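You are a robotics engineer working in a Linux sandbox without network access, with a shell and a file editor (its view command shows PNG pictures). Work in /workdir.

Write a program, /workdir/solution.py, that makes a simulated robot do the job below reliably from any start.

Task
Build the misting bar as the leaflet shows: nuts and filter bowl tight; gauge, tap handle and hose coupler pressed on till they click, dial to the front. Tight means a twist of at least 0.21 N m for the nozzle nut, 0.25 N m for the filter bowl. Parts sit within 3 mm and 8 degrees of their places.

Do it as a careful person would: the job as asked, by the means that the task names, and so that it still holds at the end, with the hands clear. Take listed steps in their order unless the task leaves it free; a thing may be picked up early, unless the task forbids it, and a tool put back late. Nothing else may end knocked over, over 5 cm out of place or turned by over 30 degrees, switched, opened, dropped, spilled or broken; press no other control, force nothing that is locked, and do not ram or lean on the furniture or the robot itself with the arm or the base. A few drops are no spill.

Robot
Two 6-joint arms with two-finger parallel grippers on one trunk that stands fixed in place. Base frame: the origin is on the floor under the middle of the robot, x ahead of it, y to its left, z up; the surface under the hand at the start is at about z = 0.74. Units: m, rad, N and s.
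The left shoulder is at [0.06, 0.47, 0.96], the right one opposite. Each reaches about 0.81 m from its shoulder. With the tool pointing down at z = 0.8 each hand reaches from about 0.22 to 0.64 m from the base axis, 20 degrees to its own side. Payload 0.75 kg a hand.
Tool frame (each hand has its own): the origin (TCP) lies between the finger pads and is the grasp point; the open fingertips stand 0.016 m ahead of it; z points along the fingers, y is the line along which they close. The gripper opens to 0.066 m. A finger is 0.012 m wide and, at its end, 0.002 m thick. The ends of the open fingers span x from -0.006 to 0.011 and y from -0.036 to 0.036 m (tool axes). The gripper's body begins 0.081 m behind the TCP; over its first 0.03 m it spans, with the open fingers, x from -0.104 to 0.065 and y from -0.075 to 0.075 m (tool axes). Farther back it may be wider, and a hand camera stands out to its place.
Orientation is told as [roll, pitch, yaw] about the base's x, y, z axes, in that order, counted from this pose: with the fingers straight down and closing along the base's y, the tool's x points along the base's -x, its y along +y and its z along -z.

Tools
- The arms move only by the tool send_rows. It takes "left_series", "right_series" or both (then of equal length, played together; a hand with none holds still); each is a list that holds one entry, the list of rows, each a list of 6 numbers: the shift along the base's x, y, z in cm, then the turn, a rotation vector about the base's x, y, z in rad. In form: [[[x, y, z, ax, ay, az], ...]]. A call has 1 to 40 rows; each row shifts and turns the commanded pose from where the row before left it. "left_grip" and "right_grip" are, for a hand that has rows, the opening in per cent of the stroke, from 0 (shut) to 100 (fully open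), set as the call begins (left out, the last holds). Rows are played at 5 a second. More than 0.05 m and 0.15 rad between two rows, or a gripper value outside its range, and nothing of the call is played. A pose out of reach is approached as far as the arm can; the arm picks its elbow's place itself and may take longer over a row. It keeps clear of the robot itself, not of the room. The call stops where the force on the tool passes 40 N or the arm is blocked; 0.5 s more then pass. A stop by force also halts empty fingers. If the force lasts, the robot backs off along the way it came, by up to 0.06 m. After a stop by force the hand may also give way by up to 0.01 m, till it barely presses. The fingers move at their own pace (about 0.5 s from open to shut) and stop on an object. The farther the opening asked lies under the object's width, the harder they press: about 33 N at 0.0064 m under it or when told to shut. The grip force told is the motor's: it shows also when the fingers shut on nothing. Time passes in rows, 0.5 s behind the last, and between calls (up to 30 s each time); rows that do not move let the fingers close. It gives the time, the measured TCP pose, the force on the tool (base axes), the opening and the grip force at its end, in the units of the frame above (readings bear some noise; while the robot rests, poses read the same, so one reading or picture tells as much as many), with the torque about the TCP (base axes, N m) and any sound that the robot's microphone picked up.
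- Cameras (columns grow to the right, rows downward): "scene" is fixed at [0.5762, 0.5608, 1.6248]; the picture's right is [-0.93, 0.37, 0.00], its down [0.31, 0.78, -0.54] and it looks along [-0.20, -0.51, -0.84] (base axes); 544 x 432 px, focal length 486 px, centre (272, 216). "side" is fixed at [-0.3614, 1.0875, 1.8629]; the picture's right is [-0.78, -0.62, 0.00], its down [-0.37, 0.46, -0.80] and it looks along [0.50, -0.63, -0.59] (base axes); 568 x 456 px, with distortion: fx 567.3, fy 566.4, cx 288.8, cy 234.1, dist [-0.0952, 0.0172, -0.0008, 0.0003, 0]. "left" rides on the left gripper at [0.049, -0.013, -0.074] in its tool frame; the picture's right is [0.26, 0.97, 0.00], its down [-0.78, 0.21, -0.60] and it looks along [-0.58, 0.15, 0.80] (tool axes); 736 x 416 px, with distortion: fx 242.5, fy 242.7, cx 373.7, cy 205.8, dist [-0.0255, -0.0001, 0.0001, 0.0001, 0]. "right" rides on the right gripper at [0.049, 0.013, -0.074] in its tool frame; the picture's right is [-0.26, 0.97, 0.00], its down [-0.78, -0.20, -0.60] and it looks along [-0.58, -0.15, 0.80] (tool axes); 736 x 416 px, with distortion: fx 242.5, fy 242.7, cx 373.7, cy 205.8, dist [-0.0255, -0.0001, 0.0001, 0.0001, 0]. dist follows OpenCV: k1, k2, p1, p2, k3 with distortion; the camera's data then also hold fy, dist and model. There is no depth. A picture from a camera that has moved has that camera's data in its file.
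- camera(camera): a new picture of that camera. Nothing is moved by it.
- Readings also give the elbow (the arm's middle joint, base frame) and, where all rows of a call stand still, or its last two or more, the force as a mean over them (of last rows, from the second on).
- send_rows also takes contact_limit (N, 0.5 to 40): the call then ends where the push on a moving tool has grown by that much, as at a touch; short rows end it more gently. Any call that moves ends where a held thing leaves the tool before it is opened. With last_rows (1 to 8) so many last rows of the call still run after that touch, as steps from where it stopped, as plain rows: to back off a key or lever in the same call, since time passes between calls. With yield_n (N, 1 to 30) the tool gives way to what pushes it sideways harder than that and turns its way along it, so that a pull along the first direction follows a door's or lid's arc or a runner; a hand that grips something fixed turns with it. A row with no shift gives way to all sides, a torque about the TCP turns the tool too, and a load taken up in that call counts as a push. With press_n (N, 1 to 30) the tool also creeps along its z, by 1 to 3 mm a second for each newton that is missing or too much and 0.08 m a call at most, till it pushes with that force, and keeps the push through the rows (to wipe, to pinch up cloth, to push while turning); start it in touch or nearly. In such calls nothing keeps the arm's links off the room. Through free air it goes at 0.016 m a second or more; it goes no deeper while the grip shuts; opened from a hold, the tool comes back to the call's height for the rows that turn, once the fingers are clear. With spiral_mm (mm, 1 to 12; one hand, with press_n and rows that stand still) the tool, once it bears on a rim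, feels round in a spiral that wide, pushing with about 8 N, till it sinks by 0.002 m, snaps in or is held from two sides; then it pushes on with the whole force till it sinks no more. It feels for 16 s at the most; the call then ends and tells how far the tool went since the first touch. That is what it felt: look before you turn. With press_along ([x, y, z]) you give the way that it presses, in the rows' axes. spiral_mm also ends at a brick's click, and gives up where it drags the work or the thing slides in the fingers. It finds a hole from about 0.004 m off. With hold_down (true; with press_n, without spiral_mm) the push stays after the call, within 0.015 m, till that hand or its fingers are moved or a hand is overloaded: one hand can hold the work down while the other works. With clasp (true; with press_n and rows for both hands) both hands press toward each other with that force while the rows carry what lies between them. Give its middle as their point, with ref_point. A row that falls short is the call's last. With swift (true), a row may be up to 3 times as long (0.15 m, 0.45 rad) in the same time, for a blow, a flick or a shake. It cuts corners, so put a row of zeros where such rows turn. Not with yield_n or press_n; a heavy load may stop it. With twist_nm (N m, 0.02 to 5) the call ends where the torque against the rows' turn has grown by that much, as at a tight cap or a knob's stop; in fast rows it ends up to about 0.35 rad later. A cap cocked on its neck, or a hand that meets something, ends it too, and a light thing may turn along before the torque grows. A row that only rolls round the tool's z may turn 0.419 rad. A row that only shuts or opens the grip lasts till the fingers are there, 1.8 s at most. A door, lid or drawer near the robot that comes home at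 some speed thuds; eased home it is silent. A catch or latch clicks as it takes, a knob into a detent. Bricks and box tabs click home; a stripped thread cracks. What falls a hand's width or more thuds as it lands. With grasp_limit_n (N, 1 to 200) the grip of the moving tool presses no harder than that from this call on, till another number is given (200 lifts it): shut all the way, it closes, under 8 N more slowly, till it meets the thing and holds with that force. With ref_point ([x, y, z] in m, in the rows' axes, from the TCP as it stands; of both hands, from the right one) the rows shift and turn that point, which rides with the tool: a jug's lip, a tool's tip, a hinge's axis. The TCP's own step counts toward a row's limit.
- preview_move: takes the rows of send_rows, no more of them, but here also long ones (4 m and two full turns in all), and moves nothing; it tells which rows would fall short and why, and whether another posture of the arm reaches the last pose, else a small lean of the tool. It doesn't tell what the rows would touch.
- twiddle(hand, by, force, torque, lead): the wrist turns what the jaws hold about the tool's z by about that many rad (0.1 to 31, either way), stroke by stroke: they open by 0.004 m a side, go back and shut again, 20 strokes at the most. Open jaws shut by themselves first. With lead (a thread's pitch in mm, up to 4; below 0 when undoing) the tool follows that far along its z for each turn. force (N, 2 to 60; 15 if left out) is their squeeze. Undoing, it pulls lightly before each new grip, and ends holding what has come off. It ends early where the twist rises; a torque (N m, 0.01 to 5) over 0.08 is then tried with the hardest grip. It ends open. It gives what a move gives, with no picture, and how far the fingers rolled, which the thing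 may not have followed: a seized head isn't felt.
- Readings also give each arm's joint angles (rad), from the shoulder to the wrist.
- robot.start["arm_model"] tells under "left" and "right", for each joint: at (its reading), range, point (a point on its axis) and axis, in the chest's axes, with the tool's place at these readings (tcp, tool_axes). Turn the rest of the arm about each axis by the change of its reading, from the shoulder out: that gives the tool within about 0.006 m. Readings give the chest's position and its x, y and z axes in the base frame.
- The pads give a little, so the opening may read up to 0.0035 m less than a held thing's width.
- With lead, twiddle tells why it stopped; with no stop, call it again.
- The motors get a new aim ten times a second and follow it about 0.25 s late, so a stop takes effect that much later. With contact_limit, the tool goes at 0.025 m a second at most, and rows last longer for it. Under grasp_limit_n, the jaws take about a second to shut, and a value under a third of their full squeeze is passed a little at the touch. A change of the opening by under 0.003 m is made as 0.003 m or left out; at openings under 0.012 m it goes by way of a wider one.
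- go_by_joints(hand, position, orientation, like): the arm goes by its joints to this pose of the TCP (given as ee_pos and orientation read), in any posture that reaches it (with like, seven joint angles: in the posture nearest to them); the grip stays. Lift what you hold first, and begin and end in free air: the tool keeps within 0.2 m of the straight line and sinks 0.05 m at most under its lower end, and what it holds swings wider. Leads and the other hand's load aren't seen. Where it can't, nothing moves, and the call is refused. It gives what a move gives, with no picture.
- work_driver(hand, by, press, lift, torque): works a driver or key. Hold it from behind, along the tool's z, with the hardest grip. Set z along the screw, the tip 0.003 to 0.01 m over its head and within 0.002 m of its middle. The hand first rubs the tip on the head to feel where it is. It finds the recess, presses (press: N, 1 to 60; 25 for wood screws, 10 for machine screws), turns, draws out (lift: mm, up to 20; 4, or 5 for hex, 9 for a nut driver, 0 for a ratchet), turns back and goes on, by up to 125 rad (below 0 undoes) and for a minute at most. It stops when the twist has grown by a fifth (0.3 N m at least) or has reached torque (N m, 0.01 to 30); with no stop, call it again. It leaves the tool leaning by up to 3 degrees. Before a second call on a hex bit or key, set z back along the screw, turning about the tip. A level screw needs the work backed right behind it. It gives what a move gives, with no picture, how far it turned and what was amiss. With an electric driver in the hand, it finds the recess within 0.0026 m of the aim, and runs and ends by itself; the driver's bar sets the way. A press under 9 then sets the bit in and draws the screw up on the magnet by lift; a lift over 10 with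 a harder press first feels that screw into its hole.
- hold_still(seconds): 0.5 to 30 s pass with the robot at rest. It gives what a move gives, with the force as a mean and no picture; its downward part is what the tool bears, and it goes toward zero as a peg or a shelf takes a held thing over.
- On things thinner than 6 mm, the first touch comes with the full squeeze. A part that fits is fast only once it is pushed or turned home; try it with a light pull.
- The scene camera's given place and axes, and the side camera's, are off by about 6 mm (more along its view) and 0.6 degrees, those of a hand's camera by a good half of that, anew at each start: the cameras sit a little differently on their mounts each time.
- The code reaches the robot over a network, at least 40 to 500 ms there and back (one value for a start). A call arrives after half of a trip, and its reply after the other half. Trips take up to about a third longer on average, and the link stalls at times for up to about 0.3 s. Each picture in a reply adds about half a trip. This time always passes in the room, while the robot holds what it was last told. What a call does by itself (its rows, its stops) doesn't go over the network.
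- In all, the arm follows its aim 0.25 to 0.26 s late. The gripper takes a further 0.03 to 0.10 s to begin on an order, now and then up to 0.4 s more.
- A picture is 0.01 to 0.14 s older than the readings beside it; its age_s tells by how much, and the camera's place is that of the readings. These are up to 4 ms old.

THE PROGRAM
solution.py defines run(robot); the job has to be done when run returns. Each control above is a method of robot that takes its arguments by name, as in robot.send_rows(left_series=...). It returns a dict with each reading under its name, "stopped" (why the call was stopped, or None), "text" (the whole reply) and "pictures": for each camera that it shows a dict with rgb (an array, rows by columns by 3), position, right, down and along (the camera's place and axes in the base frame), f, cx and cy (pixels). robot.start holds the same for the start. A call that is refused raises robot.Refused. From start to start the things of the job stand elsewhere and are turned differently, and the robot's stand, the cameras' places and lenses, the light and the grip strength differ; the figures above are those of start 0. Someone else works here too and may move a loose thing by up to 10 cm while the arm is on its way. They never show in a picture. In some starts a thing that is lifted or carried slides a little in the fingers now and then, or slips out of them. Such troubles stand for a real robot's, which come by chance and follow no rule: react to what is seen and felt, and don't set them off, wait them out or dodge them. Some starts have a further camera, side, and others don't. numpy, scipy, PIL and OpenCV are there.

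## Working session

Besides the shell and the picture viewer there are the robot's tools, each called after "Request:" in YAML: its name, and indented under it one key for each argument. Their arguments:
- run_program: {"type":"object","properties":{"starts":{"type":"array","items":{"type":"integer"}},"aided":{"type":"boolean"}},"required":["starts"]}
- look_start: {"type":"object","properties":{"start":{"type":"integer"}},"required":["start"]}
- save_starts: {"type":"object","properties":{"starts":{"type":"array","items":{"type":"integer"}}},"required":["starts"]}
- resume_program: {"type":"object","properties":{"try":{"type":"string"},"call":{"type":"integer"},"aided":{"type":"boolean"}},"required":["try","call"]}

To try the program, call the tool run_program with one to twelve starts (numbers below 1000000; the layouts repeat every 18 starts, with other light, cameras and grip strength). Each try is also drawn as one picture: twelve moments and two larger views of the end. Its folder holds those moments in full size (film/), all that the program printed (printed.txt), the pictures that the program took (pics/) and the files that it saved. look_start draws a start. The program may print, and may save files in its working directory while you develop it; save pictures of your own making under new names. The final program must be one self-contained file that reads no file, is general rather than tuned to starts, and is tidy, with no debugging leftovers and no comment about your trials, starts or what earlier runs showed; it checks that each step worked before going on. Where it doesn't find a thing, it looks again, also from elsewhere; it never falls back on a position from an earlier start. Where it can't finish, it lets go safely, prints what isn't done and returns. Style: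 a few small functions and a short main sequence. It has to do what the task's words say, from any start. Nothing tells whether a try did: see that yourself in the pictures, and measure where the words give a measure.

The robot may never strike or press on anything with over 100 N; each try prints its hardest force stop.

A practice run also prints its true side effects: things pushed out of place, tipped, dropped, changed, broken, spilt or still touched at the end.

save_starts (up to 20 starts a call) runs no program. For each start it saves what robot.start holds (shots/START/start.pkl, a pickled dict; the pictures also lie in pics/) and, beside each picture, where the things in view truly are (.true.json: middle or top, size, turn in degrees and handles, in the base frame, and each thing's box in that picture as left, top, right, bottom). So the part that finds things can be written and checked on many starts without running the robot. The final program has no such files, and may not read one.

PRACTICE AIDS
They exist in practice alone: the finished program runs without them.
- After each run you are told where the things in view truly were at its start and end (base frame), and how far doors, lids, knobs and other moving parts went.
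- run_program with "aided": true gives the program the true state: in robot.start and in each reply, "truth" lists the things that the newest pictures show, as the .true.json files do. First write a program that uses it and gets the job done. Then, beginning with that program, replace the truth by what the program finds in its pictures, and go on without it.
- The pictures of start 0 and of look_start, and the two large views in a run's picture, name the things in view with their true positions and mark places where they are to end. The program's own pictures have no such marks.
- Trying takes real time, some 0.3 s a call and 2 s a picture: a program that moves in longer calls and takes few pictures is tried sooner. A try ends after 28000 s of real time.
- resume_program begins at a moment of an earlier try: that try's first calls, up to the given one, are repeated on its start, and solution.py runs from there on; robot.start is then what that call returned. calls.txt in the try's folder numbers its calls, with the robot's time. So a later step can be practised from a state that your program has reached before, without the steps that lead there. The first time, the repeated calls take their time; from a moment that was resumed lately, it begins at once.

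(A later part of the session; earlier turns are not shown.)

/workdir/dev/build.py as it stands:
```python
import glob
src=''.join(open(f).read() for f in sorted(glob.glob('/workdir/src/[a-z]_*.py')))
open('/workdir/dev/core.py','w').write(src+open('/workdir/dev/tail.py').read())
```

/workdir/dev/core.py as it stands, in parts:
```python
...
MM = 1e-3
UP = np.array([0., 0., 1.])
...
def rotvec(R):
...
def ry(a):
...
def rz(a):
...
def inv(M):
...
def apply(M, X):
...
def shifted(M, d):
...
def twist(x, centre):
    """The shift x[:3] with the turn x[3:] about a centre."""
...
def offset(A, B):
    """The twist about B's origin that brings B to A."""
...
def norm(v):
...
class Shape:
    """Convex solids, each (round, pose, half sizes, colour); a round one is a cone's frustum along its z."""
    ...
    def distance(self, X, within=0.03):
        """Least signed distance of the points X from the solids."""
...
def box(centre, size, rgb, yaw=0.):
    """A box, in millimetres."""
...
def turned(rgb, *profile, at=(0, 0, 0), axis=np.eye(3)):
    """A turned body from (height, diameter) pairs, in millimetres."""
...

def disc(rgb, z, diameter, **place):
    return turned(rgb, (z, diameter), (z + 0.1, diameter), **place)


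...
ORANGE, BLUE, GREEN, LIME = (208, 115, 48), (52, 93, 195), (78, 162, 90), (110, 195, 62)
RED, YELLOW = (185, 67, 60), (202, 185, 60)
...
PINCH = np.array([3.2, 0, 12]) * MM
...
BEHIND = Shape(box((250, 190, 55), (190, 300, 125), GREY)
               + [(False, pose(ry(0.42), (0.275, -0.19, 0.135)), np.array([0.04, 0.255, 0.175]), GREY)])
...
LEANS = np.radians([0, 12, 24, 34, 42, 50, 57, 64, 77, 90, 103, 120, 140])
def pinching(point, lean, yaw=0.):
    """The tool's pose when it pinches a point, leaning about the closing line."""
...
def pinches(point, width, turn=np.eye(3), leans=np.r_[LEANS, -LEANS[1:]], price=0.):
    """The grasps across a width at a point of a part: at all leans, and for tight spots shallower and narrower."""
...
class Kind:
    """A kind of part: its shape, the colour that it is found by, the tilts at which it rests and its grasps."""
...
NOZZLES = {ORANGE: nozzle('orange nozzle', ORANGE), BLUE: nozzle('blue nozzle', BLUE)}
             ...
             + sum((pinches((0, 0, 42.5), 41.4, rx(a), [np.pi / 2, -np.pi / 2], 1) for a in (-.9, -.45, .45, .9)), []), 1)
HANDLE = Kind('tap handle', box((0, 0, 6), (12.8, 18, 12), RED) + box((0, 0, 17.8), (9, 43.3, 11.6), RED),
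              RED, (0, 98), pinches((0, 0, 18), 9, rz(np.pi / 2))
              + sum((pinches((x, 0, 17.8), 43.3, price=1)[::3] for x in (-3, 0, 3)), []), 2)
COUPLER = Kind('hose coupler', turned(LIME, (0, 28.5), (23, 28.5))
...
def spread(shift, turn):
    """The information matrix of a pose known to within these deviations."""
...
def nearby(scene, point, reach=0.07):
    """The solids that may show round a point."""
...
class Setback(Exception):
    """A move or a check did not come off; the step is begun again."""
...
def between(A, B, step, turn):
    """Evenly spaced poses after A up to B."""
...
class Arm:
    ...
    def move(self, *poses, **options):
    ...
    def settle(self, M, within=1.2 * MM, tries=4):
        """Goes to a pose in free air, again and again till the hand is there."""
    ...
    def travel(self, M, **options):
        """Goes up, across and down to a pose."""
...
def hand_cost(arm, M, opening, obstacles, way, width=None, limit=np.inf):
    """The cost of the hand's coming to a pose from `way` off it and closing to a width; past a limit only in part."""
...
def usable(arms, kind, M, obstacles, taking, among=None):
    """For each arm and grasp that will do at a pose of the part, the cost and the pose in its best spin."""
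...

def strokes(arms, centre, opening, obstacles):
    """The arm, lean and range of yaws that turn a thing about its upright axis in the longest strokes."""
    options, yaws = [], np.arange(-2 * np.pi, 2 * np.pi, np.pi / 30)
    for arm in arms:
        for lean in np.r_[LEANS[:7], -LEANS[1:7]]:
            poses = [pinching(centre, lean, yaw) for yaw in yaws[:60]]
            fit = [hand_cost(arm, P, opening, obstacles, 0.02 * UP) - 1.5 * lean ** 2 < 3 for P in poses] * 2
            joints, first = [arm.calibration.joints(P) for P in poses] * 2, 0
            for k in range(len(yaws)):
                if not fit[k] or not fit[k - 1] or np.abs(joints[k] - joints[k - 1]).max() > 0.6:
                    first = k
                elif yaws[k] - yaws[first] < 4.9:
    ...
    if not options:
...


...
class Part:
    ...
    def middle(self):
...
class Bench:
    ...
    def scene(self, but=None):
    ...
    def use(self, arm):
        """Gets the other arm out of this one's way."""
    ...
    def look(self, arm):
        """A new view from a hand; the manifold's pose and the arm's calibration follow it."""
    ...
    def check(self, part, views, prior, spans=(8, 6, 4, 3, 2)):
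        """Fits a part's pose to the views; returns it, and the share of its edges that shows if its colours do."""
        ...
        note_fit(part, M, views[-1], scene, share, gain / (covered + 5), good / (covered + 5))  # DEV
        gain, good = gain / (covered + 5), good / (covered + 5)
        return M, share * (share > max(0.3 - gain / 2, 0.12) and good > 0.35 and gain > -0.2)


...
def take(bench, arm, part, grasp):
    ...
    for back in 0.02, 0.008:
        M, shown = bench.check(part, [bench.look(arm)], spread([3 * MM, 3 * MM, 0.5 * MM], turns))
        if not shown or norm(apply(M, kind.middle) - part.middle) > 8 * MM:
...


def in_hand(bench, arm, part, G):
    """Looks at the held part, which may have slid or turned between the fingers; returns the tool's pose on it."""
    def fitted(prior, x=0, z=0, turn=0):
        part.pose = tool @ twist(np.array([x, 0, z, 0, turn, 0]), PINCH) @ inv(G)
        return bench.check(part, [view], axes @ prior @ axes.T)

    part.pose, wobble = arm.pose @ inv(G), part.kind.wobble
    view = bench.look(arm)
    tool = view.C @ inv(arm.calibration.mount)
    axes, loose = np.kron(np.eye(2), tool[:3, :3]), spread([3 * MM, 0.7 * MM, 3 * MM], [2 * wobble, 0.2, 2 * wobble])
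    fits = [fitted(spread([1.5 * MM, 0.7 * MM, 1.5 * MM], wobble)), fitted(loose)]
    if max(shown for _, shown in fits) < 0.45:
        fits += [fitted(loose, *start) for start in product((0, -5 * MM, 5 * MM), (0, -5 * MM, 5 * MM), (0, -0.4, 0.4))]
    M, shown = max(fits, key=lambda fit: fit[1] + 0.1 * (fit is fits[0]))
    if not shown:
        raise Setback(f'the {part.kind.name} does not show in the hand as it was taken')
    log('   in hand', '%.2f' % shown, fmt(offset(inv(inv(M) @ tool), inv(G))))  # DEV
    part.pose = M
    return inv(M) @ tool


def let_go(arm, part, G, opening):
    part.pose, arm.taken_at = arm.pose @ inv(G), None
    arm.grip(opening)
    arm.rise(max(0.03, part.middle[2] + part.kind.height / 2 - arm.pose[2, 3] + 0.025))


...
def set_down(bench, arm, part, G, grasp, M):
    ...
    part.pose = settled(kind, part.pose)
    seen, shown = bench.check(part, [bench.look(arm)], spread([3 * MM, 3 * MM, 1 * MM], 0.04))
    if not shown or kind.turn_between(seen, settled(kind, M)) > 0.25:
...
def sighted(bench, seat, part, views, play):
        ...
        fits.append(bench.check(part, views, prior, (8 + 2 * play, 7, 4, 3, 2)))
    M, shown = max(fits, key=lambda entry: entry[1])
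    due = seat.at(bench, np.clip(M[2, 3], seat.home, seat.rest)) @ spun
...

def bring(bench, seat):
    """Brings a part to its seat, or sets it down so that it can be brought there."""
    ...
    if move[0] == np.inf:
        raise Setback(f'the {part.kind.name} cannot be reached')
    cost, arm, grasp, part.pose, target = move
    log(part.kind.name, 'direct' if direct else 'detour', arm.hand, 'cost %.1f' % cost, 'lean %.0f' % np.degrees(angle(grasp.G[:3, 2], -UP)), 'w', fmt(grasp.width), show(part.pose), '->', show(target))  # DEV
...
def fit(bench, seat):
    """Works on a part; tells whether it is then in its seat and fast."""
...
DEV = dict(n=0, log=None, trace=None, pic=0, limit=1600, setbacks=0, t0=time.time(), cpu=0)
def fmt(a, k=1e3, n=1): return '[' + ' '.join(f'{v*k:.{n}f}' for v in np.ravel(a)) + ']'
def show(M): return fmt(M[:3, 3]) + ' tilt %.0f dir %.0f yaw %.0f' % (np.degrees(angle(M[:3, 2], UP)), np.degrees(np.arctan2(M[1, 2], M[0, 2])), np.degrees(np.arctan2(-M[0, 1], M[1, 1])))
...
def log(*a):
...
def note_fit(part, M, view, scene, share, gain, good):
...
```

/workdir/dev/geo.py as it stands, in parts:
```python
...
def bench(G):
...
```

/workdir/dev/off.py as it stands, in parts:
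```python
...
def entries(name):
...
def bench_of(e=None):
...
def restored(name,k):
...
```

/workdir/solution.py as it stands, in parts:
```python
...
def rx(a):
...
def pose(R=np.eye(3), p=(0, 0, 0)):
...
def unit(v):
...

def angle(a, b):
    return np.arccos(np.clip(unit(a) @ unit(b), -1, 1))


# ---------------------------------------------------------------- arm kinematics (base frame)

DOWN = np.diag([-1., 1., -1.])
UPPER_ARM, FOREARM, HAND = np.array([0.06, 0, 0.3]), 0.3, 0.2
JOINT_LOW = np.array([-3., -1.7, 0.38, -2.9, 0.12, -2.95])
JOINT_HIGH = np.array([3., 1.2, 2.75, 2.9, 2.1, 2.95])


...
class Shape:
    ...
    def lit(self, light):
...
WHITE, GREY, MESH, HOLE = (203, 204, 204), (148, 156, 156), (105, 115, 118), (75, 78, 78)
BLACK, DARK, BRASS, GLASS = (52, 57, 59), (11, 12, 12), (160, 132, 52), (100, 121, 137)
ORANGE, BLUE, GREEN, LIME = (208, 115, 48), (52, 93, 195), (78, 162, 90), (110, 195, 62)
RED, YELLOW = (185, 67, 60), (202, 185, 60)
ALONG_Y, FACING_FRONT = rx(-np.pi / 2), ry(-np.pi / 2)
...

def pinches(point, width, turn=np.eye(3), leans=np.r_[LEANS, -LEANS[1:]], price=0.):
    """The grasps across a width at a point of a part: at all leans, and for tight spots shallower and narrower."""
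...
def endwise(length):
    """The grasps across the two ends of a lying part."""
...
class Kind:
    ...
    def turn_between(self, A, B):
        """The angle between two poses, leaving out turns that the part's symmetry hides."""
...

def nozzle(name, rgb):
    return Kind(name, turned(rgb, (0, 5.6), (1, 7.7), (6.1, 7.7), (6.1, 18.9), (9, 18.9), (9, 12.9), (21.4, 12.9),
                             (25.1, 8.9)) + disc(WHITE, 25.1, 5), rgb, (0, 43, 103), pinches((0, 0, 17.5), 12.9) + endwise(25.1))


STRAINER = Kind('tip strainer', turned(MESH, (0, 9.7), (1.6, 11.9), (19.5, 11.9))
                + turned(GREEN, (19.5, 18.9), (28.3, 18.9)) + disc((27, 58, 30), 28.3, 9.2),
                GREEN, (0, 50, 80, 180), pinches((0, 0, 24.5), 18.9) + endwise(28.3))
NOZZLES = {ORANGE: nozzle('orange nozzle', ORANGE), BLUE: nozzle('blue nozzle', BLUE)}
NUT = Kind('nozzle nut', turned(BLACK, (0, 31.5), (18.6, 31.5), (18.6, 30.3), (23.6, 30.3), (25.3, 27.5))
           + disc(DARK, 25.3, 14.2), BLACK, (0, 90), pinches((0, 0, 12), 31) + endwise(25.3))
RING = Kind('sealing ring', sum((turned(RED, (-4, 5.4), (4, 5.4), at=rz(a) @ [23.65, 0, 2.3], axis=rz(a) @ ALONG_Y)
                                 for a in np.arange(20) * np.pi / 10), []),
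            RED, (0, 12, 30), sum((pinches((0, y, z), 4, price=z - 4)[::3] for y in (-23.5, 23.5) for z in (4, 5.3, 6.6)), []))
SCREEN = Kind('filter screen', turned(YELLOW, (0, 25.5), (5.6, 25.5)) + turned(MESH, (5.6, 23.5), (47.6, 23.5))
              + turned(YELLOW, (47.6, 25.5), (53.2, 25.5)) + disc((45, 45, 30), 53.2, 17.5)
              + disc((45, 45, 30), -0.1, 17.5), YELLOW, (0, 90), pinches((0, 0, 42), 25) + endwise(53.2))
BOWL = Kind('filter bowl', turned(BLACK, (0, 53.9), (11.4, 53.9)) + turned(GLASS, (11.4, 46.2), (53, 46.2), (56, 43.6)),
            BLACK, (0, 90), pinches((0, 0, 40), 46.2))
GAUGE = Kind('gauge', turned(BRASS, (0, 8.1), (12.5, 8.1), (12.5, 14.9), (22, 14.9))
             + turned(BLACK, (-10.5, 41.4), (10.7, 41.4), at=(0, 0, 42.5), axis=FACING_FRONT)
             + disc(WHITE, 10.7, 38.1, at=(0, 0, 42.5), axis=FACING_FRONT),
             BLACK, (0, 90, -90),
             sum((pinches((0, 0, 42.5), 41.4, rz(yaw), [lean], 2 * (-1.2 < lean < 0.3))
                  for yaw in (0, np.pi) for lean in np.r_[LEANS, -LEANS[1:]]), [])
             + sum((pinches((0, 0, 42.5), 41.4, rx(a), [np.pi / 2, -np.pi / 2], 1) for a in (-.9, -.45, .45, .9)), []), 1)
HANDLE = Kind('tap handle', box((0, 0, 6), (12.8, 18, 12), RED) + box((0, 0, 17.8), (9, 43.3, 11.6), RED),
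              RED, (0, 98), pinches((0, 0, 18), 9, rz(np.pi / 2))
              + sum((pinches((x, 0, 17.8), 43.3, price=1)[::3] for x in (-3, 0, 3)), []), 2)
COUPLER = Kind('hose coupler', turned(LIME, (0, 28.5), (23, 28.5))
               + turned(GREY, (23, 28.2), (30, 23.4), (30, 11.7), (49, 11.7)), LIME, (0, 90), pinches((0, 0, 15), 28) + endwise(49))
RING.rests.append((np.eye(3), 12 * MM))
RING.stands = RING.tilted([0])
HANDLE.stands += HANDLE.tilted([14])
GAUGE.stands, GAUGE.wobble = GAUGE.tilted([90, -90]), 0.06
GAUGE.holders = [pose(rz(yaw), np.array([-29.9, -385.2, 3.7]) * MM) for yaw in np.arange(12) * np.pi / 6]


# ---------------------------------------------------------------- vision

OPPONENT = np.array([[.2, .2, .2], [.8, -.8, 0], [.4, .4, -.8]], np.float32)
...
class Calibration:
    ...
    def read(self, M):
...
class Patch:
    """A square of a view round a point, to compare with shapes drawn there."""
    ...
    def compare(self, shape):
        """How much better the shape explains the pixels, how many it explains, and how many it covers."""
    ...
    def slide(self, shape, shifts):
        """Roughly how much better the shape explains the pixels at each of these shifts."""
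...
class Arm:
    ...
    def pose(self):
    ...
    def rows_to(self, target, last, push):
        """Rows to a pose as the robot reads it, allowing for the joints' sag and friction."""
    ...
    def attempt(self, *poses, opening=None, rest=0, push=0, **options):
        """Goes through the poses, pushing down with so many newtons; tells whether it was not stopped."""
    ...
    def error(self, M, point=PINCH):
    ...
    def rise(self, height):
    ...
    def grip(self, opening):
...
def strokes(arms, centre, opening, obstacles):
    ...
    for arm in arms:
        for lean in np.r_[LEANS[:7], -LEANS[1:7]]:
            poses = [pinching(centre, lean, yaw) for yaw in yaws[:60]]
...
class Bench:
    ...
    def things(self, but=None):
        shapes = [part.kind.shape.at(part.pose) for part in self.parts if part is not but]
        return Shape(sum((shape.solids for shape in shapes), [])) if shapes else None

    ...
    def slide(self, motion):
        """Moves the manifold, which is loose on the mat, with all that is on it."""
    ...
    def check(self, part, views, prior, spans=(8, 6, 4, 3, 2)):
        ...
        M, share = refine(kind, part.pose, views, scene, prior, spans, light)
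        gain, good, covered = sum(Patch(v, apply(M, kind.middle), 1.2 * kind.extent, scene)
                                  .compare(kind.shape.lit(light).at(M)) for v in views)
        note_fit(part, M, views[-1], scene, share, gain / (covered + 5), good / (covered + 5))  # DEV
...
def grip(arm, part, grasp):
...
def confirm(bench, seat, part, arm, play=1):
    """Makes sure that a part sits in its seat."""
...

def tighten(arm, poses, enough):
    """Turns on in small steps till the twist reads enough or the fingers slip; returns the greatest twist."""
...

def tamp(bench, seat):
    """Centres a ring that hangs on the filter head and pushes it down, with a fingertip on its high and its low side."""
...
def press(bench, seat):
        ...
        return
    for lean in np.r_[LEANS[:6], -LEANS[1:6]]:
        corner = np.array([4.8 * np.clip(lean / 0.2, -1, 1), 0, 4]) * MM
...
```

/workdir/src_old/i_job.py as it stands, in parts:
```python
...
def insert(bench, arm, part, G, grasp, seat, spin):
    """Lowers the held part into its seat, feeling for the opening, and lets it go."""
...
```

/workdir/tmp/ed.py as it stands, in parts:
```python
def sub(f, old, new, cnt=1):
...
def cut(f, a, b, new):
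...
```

```bash
cd /workdir/tmp; cat ed.py; python - <<'E'
from ed import *
sub('b_parts',"""HANDLE = Kind('tap handle', box((0, 0, 6), (12.8, 18, 12), RED) + box((0, 0, 17.8), (9, 43.3, 11.6), RED),
              RED, (0, 98), pinches((0, 0, 18), 9, rz(np.pi / 2))
""","""HANDLE = Kind('tap handle', box((0, 0, 6), (12.8, 18, 12), RED) + rounded((0, 0, 17.9), (10.2, 43.6, 11.8), 2.6, RED),
              RED, (0, 98), pinches((0, 0, 18), 9.5, rz(np.pi / 2))
""")
sub('a_base',"""def disc(""",'''def rounded(centre, size, radius, rgb):
    """A box whose edges along x are rounded, in millimetres."""
    inner = np.array(size) - [0, 2 * radius, 2 * radius]
    solids = box(centre, inner + [0, 2 * radius, 0], rgb) + box(centre, inner + [0, 0, 2 * radius], rgb)
    for corner in product([0], (-.5, .5), (-.5, .5)):
        solids += turned(rgb, (-size[0] / 2, 2 * radius), (size[0] / 2, 2 * radius),
                         at=centre + inner * corner, axis=ry(np.pi / 2))
    return solids


def disc(''')
sub('h_bench',"""Fits a part's pose to the views; returns it, and the share of its edges that shows if its colours do.\"\"\"""",
"""Fits a part to the views; returns its pose, the share of its edges that shows if its colours do, and how
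        many pixels it explains.\"\"\"""")
sub('h_bench',"""        gain, good = gain / (covered + 5), good / (covered + 5)
        return M, share * (share > max(0.3 - gain / 2, 0.12) and good > 0.35 and gain > -0.2)""",
"""        better, alike = gain / (covered + 5), good / (covered + 5)
        return M, share * (share > max(0.3 - better / 2, 0.12) and alike > 0.35 and better > -0.2), gain""")
sub('i_job',"M, shown = bench.check(part, [bench.look(arm)], spread([3 * MM, 3 * MM, 0.5","M, shown, _ = bench.check(part, [bench.look(arm)], spread([3 * MM, 3 * MM, 0.5")
sub('i_job',"seen, shown = bench.check(","seen, shown, _ = bench.check(")
sub('i_job',"M, shown = max(fits, key=lambda entry: entry[1])","M, shown, _ = max(fits, key=lambda entry: entry[1])")
cut('i_job','def in_hand','def let_go','''def in_hand(bench, arm, part, G):
    """Looks at the held part, which may have slid or turned between the fingers; returns the tool's pose on it."""
    def fitted(prior, x=0, z=0, turn=0):
        part.pose = tool @ twist(np.array([x, 0, z, 0, turn, 0]), PINCH) @ inv(G)
        M, shown, gain = bench.check(part, [view], axes @ prior @ axes.T)
        slip = inv(tool) @ M @ G
        doubt = 15 * norm(apply(slip, PINCH) - PINCH) + 0.5 * norm(rotvec(slip[:3, :3])) + 0.07 * (prior is loose)
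        return shown > 0, shown + gain / 400 - doubt, shown, M

    part.pose, wobble = arm.pose @ inv(G), part.kind.wobble
    view = bench.look(arm)
    tool = view.C @ inv(arm.calibration.mount)
    axes, loose = np.kron(np.eye(2), tool[:3, :3]), spread([3 * MM, 0.7 * MM, 3 * MM], [2 * wobble, 0.2, 2 * wobble])
    fits = [fitted(spread([1.5 * MM, 0.7 * MM, 1.5 * MM], wobble)), fitted(loose)]
    if max(fit[2] for fit in fits) < 0.35:
        shifts = 0, -5 * MM, 5 * MM
        fits += [fitted(loose, *start) for start in product(shifts, shifts, (0, -0.4, 0.4))]
    _, _, shown, part.pose = max(fits, key=lambda fit: fit[:2])
    if not shown:
        raise Setback(f'the {part.kind.name} does not show in the hand as it was taken')
    log('   in hand', '%.2f' % shown, len(fits), fmt(offset(inv(inv(part.pose) @ tool), inv(G))))  # DEV
    note_fit(part, part.pose, view, nearby(bench.scene(part), part.middle), shown, 0, 0)  # DEV
    return inv(part.pose) @ tool


''')
E
grep -n "in_doubt" ../src/*.py
```

```text
def sub(f, old, new, cnt=1):
    f='/workdir/src/'+f+'.py' if '/' not in f else f
    s=open(f).read(); assert s.count(old)>=1,(f,old); open(f,'w').write(s.replace(old,new) if cnt==0 else s.replace(old,new,cnt))
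def cut(f, a, b, new):
    f='/workdir/src/'+f+'.py' if '/' not in f else f
    s=open(f).read(); i=s.index(a); j=s.index(b,i) if b else len(s); open(f,'w').write(s[:i]+new+s[j:])
../src/h_bench.py:35:        self.bar, self.bands, self.parts, self.in_doubt = np.eye(4), [WHITE] * 4, [], None
../src/i_job.py:177:    bench.in_doubt = part
../src/i_job.py:319:    part, place = bench.in_doubt, bench.in_doubt.middle
../src/i_job.py:331:    bench.in_doubt = seat.part
../src/i_job.py:336:    if bench.in_doubt:
../src/i_job.py:342:    bench.in_doubt = None
```

```bash
cd /workdir/tmp; python - <<'E'
from ed import *
sub('g_plan','''def strokes(''','''def pushes(arms, part, obstacles):
    """The ways to push a part over the ground, each as (price of where it gets, fingertips' start, their way)."""
    things, hull = Shape(obstacles.solids[2:]), apply(part.pose, part.kind.hull)
    least, point = min(things.distance(hull), 0) - MM, np.r_[part.middle[:2], hull[:, 2].min() + 9 * MM]
    for heading in np.arange(16) * np.pi / 8:
        way, length = rz(heading)[:, 0], 0
        while length < 0.045 and things.distance(hull + (length + 8 * MM) * way) > least:
            length += 4 * MM
        takes = usable(arms, part.kind, shifted(part.pose, length * way), obstacles, True)
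        price = min([cost for cost, _ in takes.values()] + [30]) - 200 * length
        for gap in (7 * MM, 13 * MM) if length else ():
            yield price, point - way * (((point - hull) @ way).max() + gap), way * (gap + length)


def best_push(arms, part, obstacles):
    """The arm, its first pose and its way for pushing a part to where a grasp gets at it."""
    around, best = obstacles + part.kind.shape.at(part.pose), (np.inf,)
    for price, start, way in pushes(arms, part, obstacles):
        for arm, lean, yaw in product(arms, np.r_[LEANS[:4], -LEANS[1:4]], np.arange(12) * np.pi / 6):
            P = pinching(start, lean, yaw)
            cost = price + hand_cost(arm, P, 0, around, 0.03 * UP, limit=best[0] - price)
            if cost < best[0]:
                best = min(best, (cost + hand_cost(arm, P, 0, obstacles, way), arm, P, way), key=lambda push: push[0])
    if best[0] == np.inf:
        raise Setback(f'the {part.kind.name} cannot be reached')
    log('push cost %.1f' % best[0], best[1].hand, show(best[2]), fmt(best[3]))  # DEV
    return best[1:]


def strokes(''')
sub('i_job','''def bring(''','''def shove(bench, part):
    """Pushes a part that no grasp gets at into the open, with the shut fingertips."""
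    arm, P, way = best_push(bench.arms, part, bench.scene(part) + BEHIND)
    bench.use(arm)
    arm.travel(shifted(P, UP * 0.045), opening=0)
    bench.look(arm)
    arm.settle(shifted(P, UP * 0.028))
    arm.settle(P, tries=2)
    arm.move(*between(P, shifted(P, way), 5 * MM, 1), rest=1)
    arm.move(shifted(P, way / 2), shifted(P, UP * 0.03))
    part.pose = shifted(part.pose, way / 2)


def bring(''')
sub('i_job','''        raise Setback(f'the {part.kind.name} cannot be reached')
''','''        shove(bench, part)
        raise Setback(f'the {part.kind.name} had to be pushed free')
''')
E
cat > p7.py <<'E'
import sys; sys.path.insert(0,'/workdir/dev')
from off import *
core.log=print; core.show=show; core.fmt=fmt
def go(b,part):
    t=time.time(); ob=b.scene(part)+BEHIND
    for p,s,w in list(pushes(b.arms,part,ob))[::2]: print('%.1f'%p,fmt(s),fmt(w))
    t=time.time(); best_push(b.arms,part,ob); print(time.time()-t)
b=restored('029_39',6); go(b,b.loose(NOZZLES[ORANGE])[0])
b=restored('029_41',16); e=[e for e in entries('029_41') if e['what']=='look'][-1]; b2=bench_of(e); b2.arms=b.arms
go(b2,b2.loose(HANDLE)[0])
E
python p7.py
```

```text
20.4 [-160.0 308.5 9.1] [55.0 0.0 0.0]
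-3.4 [-158.7 301.4 9.1] [28.6 11.9 0.0]
1.6 [-154.3 295.8 9.1] [10.6 10.6 0.0]
29.2 [-147.9 293.2 9.1] [4.2 10.2 0.0]
29.2 [-141.6 293.0 9.1] [0.0 11.0 0.0]
-2.0 [-135.1 293.0 9.1] [-7.3 17.6 0.0]
-9.6 [-128.9 295.8 9.1] [-38.9 38.9 0.0]
-3.9 [-124.6 301.5 9.1] [-24.9 10.3 0.0]
-1.2 [-123.1 308.5 9.1] [-19.0 0.0 0.0]
push cost 1.5 left [-117.1 314.1 20.2] tilt 168 dir -90 yaw 90 [-25.0 0.0 0.0]
12.362156867980957
20.4 [34.2 -135.8 8.4] [55.0 0.0 0.0]
20.4 [33.9 -147.7 8.4] [50.8 21.0 0.0]
20.4 [41.1 -157.4 8.4] [38.9 38.9 0.0]
20.4 [51.9 -161.8 8.4] [21.0 50.8 0.0]
20.4 [62.6 -160.7 8.4] [0.0 55.0 0.0]
28.4 [71.2 -156.5 8.4] [-5.7 13.9 0.0]
28.4 [74.2 -107.9 8.4] [-5.7 -13.9 0.0]
20.4 [62.6 -104.6 8.4] [-0.0 -55.0 0.0]
-8.4 [51.6 -109.1 8.4] [21.0 -50.8 0.0]
20.4 [45.9 -119.1 8.4] [38.9 -38.9 0.0]
20.4 [41.5 -127.0 8.4] [50.8 -21.0 0.0]
push cost -3.5 right [50.3 -105.3 20.6] tilt 156 dir 120 yaw 120 [23.3 -56.4 0.0]
5.638176441192627
```

```bash
cd /workdir/tmp; python - <<'E'
from ed import *
cut('i_job','def tighten','def tamp','''class Turning:
    """The strokes in which a hand turns a part about its upright axis, from the yaw `first` down to `last`."""

    def __init__(self, bench, seat):
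        self.bench, self.seat, self.grasp = bench, seat, seat.kind.grasps[0]
        self.foot, self.pull = np.clip(seat.part.pose[2, 3], seat.home, seat.rest), np.zeros(3)
        self.arm, self.lean, self.first, self.last = strokes(
            bench.arms, self.centre(), self.grasp.opening, bench.scene(seat.part) + BEHIND)
        log('screw', self.arm.hand, 'lean %.0f' % np.degrees(self.lean), 'yaws %.2f %.2f' % (self.first, self.last))  # DEV

    def centre(self):
        return self.seat.at(self.bench, self.foot + apply(self.grasp.G, PINCH)[2])[:3, 3]

    def at(self, yaw):
        return pinching(self.centre(), self.lean, yaw)

    def arc(self, start, end, step=0.12, aside=0):
        yaws = np.linspace(start, end, int(abs(end - start) / step) + 2)[1:]
        return [shifted(self.at(yaw), aside * (self.first - yaw) / (self.first - self.last)) for yaw in yaws]

    def take_hold(self):
        self.bench.look(self.arm)
        self.arm.settle(self.at(self.first), tries=4)
        grip(self.arm, self.seat.part, self.grasp)
        self.arm.move(self.at(self.first), push=8)

    def run_down(self):
        """A whole stroke; tells whether it ended early as the twist rose."""
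        return not self.arm.attempt(*self.arc(self.first, self.last, aside=self.pull), push=8, twist_nm=0.14, rest=2)

    def tighten(self, enough):
        """Turns on in small steps till the twist reads enough or the fingers slip; returns the greatest twist."""
        peak = 0
        for M in self.arc(self.first, max(self.last, self.first - 1.1), 0.08):
            self.arm.move(M, push=8, rest=2)
            peak = max(peak, self.arm.torque[2])
            if peak > enough + 0.3 * abs(self.lean):
                break
        return peak

    def release(self):
        """Opens the hand and notes how far the part has sunk and the manifold been dragged; returns the yaw."""
        turn = (self.first - np.arctan2(-self.arm.pose[0, 1], self.arm.pose[1, 1]) + 0.3) % (2 * np.pi) - 0.3
        drag = -self.arm.error(self.at(self.first - turn))[:3] * [1, 1, 0]
        log('   turned %.2f' % turn, '%.2f' % self.arm.torque[2], 'drag', fmt(drag[:2]), 'pull', fmt(self.pull[:2]))  # DEV
        self.pull = np.clip(self.pull - 0.7 * drag, -8 * MM, 8 * MM)
        self.bench.slide(pose(p=0.7 * drag))
        self.foot = max(self.foot - turn / np.pi * MM, self.seat.home)
        self.seat.part.pose = self.seat.at(self.bench, self.foot)
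        self.arm.grip(self.grasp.opening)
        return self.first - turn


def screw(bench, seat, tight):
    """Turns a nut or the bowl home in strokes, and on to well over the twist that counts as tight."""
    part, turning, on_seat, is_tight = seat.part, Turning(bench, seat), False, False
    arm, first = turning.arm, turning.first
    bench.use(arm)
    arm.travel(shifted(turning.at(first), UP * 0.03), opening=turning.grasp.opening)
    arm.settle(shifted(turning.at(first), UP * 0.012), tries=2)
    for _ in range(int(26 / (first - turning.last)) + 3):
        turning.take_hold()
        is_tight = on_seat and turning.tighten(1.9 * tight) > tight + 0.06
        on_seat = not on_seat and turning.run_down()
        yaw = turning.release()
        if is_tight:
            break
        arm.move(turning.at(yaw), *turning.arc(yaw, first), rest=1)
    arm.rise(0.03)
    confirm(bench, seat, part, arm)
    if not is_tight or part.pose[2, 3] > seat.home + 2.5 * MM:
        raise Setback(f'the {part.kind.name} is not tight')


''')
E
cd ..; python mk.py final; awk 'length>120{print FILENAME":"FNR": "$0}' solution.py; python -m pyflakes solution.py 2>&1 | head
```

```text
1756 lines
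solution.py:310:     low, high = ((1 - b) * ((1 - a) * f[0] + a * f[1]) + b * ((1 - a) * f[3] + a * f[2]) for f in (corners[:4], corners[4:]))
solution.py:390:                              (25.1, 8.9)) + disc(WHITE, 25.1, 5), rgb, (0, 43, 103), pinches((0, 0, 17.5), 12.9) + endwise(25.1))
solution.py:401:             RED, (0, 12, 30), sum((pinches((0, y, z), 4, price=z - 4)[::3] for y in (-23.5, 23.5) for z in (4, 5.3, 6.6)), []))
solution.py:413:              + sum((pinches((0, 0, 42.5), 41.4, rx(a), [np.pi / 2, -np.pi / 2], 1) for a in (-.9, -.45, .45, .9)), []), 1)
solution.py:418:                + turned(GREY, (23, 28.2), (30, 23.4), (30, 11.7), (49, 11.7)), LIME, (0, 90), pinches((0, 0, 15), 28) + endwise(49))
solution.py:793:     return Shape([s for s, near in zip(scene.solids, norm(scene.pose[:, :3, 3] - point) < scene.radius + reach) if near])
solution.py:978:         rows = sum((self.rows_to(self.calibration.read(M), M is poses[-1], push) for M in poses), []) + [[0.] * 6] * rest
solution.py:1323:         light = np.mean([Patch(v, part.middle, 1.2 * kind.extent, scene).light(kind.shape.at(part.pose)) for v in views])
solution.py:1456:     sits = shown and norm(d[:2]) < (1.8 + 0.7 * play) * MM and max(abs(d[2]) / (3 * MM), kind.turn_between(M, due) / 0.1) < play
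solution.py:1607:     """Centres a ring that hangs on the filter head and pushes it down, with a fingertip on its high and its low side."""
python3.13: No module named pyflakes
```

```bash
cd /workdir/tmp; python - <<'E'
from ed import *
sub('b_model',"""    low, high = ((1 - b) * ((1 - a) * f[0] + a * f[1]) + b * ((1 - a) * f[3] + a * f[2]) for f in (corners[:4], corners[4:]))""",
"""    low, high = ((1 - b) * ((1 - a) * f[0] + a * f[1]) + b * ((1 - a) * f[3] + a * f[2])
                 for f in (corners[:4], corners[4:]))""")
cut('b_parts','def nozzle(','RING.rests.append','''def nozzle(name, rgb):
    body = turned(rgb, (0, 5.6), (1, 7.7), (6.1, 7.7), (6.1, 18.9), (9, 18.9), (9, 12.9), (21.4, 12.9), (25.1, 8.9))
    return Kind(name, body + disc(WHITE, 25.1, 5), rgb, (0, 43, 103), pinches((0, 0, 17.5), 12.9) + endwise(25.1))


def joined(lists):
    return [item for items in lists for item in items]


STRAINER = Kind('tip strainer',
                turned(MESH, (0, 9.7), (1.6, 11.9), (19.5, 11.9)) + turned(GREEN, (19.5, 18.9), (28.3, 18.9))
                + disc((27, 58, 30), 28.3, 9.2),
                GREEN, (0, 50, 80, 180), pinches((0, 0, 24.5), 18.9) + endwise(28.3))
NOZZLES = {ORANGE: nozzle('orange nozzle', ORANGE), BLUE: nozzle('blue nozzle', BLUE)}
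NUT = Kind('nozzle nut',
           turned(BLACK, (0, 31.5), (18.6, 31.5), (18.6, 30.3), (23.6, 30.3), (25.3, 27.5)) + disc(DARK, 25.3, 14.2),
           BLACK, (0, 90), pinches((0, 0, 12), 31) + endwise(25.3))
RING = Kind('sealing ring',
            joined(turned(RED, (-4, 5.4), (4, 5.4), at=rz(a) @ [23.65, 0, 2.3], axis=rz(a) @ ALONG_Y)
                   for a in np.arange(20) * np.pi / 10),
            RED, (0, 12, 30),
            joined(pinches((0, y, z), 4, price=z - 4)[::3] for y in (-23.5, 23.5) for z in (4, 5.3, 6.6)))
SCREEN = Kind('filter screen',
              turned(YELLOW, (0, 25.5), (5.6, 25.5)) + turned(MESH, (5.6, 23.5), (47.6, 23.5))
              + turned(YELLOW, (47.6, 25.5), (53.2, 25.5))
              + disc((45, 45, 30), 53.2, 17.5) + disc((45, 45, 30), -0.1, 17.5),
              YELLOW, (0, 90), pinches((0, 0, 42), 25) + endwise(53.2))
BOWL = Kind('filter bowl',
            turned(BLACK, (0, 53.9), (11.4, 53.9)) + turned(GLASS, (11.4, 46.2), (53, 46.2), (56, 43.6)),
            BLACK, (0, 90), pinches((0, 0, 40), 46.2))
GAUGE = Kind('gauge',
             turned(BRASS, (0, 8.1), (12.5, 8.1), (12.5, 14.9), (22, 14.9))
             + turned(BLACK, (-10.5, 41.4), (10.7, 41.4), at=(0, 0, 42.5), axis=FACING_FRONT)
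             + disc(WHITE, 10.7, 38.1, at=(0, 0, 42.5), axis=FACING_FRONT),
             BLACK, (0, 90, -90),
             joined(pinches((0, 0, 42.5), 41.4, rz(yaw), [lean], 2 * (-1.2 < lean < 0.3))
                    for yaw in (0, np.pi) for lean in both_ways(LEANS))
             + joined(pinches((0, 0, 42.5), 41.4, rx(a), [np.pi / 2, -np.pi / 2], 1) for a in (-.9, -.45, .45, .9)),
             symmetry=1)
HANDLE = Kind('tap handle',
              box((0, 0, 6), (12.8, 18, 12), RED) + rounded((0, 0, 17.9), (10.2, 43.6, 11.8), 2.6, RED),
              RED, (0, 98),
              pinches((0, 0, 18), 9.5, rz(np.pi / 2))
              + joined(pinches((x, 0, 17.8), 43.3, price=1)[::3] for x in (-3, 0, 3)),
              symmetry=2)
COUPLER = Kind('hose coupler',
               turned(LIME, (0, 28.5), (23, 28.5)) + turned(GREY, (23, 28.2), (30, 23.4), (30, 11.7), (49, 11.7)),
               LIME, (0, 90), pinches((0, 0, 15), 28) + endwise(49))
''')
sub('b_parts','''def joined(lists):
    return [item for items in lists for item in items]


''','')
sub('a_base','''def angle(a, b):
    return np.arccos(np.clip(unit(a) @ unit(b), -1, 1))
''','''def angle(a, b):
    return np.arccos(np.clip(unit(a) @ unit(b), -1, 1))


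def both_ways(angles):
    return np.r_[angles, -angles[1:]]


def joined(lists):
    return [item for items in lists for item in items]
''')
sub('b_parts','leans=np.r_[LEANS, -LEANS[1:]]','leans=both_ways(LEANS)')
sub('g_plan','np.r_[LEANS[:4], -LEANS[1:4]]','both_ways(LEANS[:4])')
sub('g_plan','np.r_[LEANS[:7], -LEANS[1:7]]','both_ways(LEANS[:7])')
sub('i_job','np.r_[LEANS[:6], -LEANS[1:6]]','both_ways(LEANS[:6])')
sub('e_find',"""    return Shape([s for s, near in zip(scene.solids, norm(scene.pose[:, :3, 3] - point) < scene.radius + reach) if near])""",
"""    near = norm(scene.pose[:, :3, 3] - point) < scene.radius + reach
    return Shape([scene.solids[j] for j in np.flatnonzero(near)])""")
sub('f_move',"""        rows = sum((self.rows_to(self.calibration.read(M), M is poses[-1], push) for M in poses), []) + [[0.] * 6] * rest""",
"""        rows = joined(self.rows_to(self.calibration.read(M), M is poses[-1], push) for M in poses) + [[0.] * 6] * rest""")
sub('h_bench',"Shape(sum((shape.solids for shape in shapes), []))","Shape(joined(shape.solids for shape in shapes))")
sub('h_bench',"""        light = np.mean([Patch(v, part.middle, 1.2 * kind.extent, scene).light(kind.shape.at(part.pose)) for v in views])""",
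"""        radius = 1.2 * kind.extent
        light = np.mean([Patch(v, part.middle, radius, scene).light(kind.shape.at(part.pose)) for v in views])""")
sub('h_bench',"""        gain, good, covered = sum(Patch(v, apply(M, kind.middle), 1.2 * kind.extent, scene)
                                  .compare(kind.shape.lit(light).at(M)) for v in views)""",
"""        shape = kind.shape.lit(light).at(M)
        gain, good, covered = sum(Patch(v, apply(M, kind.middle), radius, scene).compare(shape) for v in views)""")
sub('i_job',"""    sits = shown and norm(d[:2]) < (1.8 + 0.7 * play) * MM and max(abs(d[2]) / (3 * MM), kind.turn_between(M, due) / 0.1) < play
""","""    centred = norm(d[:2]) < (1.8 + 0.7 * play) * MM
    sits = shown and centred and abs(d[2]) < 3 * MM * play and kind.turn_between(M, due) < 0.1 * play
""")
sub('i_job',"Centres a ring that hangs on the filter head and pushes it down, with a fingertip on its high and its low side.","Centres a ring that hangs on the filter head and pushes it down, a fingertip on its high and its low side.")
E
cd ..; python mk.py final; awk 'length>120{print FILENAME":"FNR": "$0}' solution.py; python -c "import solution"; python mk.py dev "range(18)" s=12
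```

```text
1781 lines
1887 lines
```

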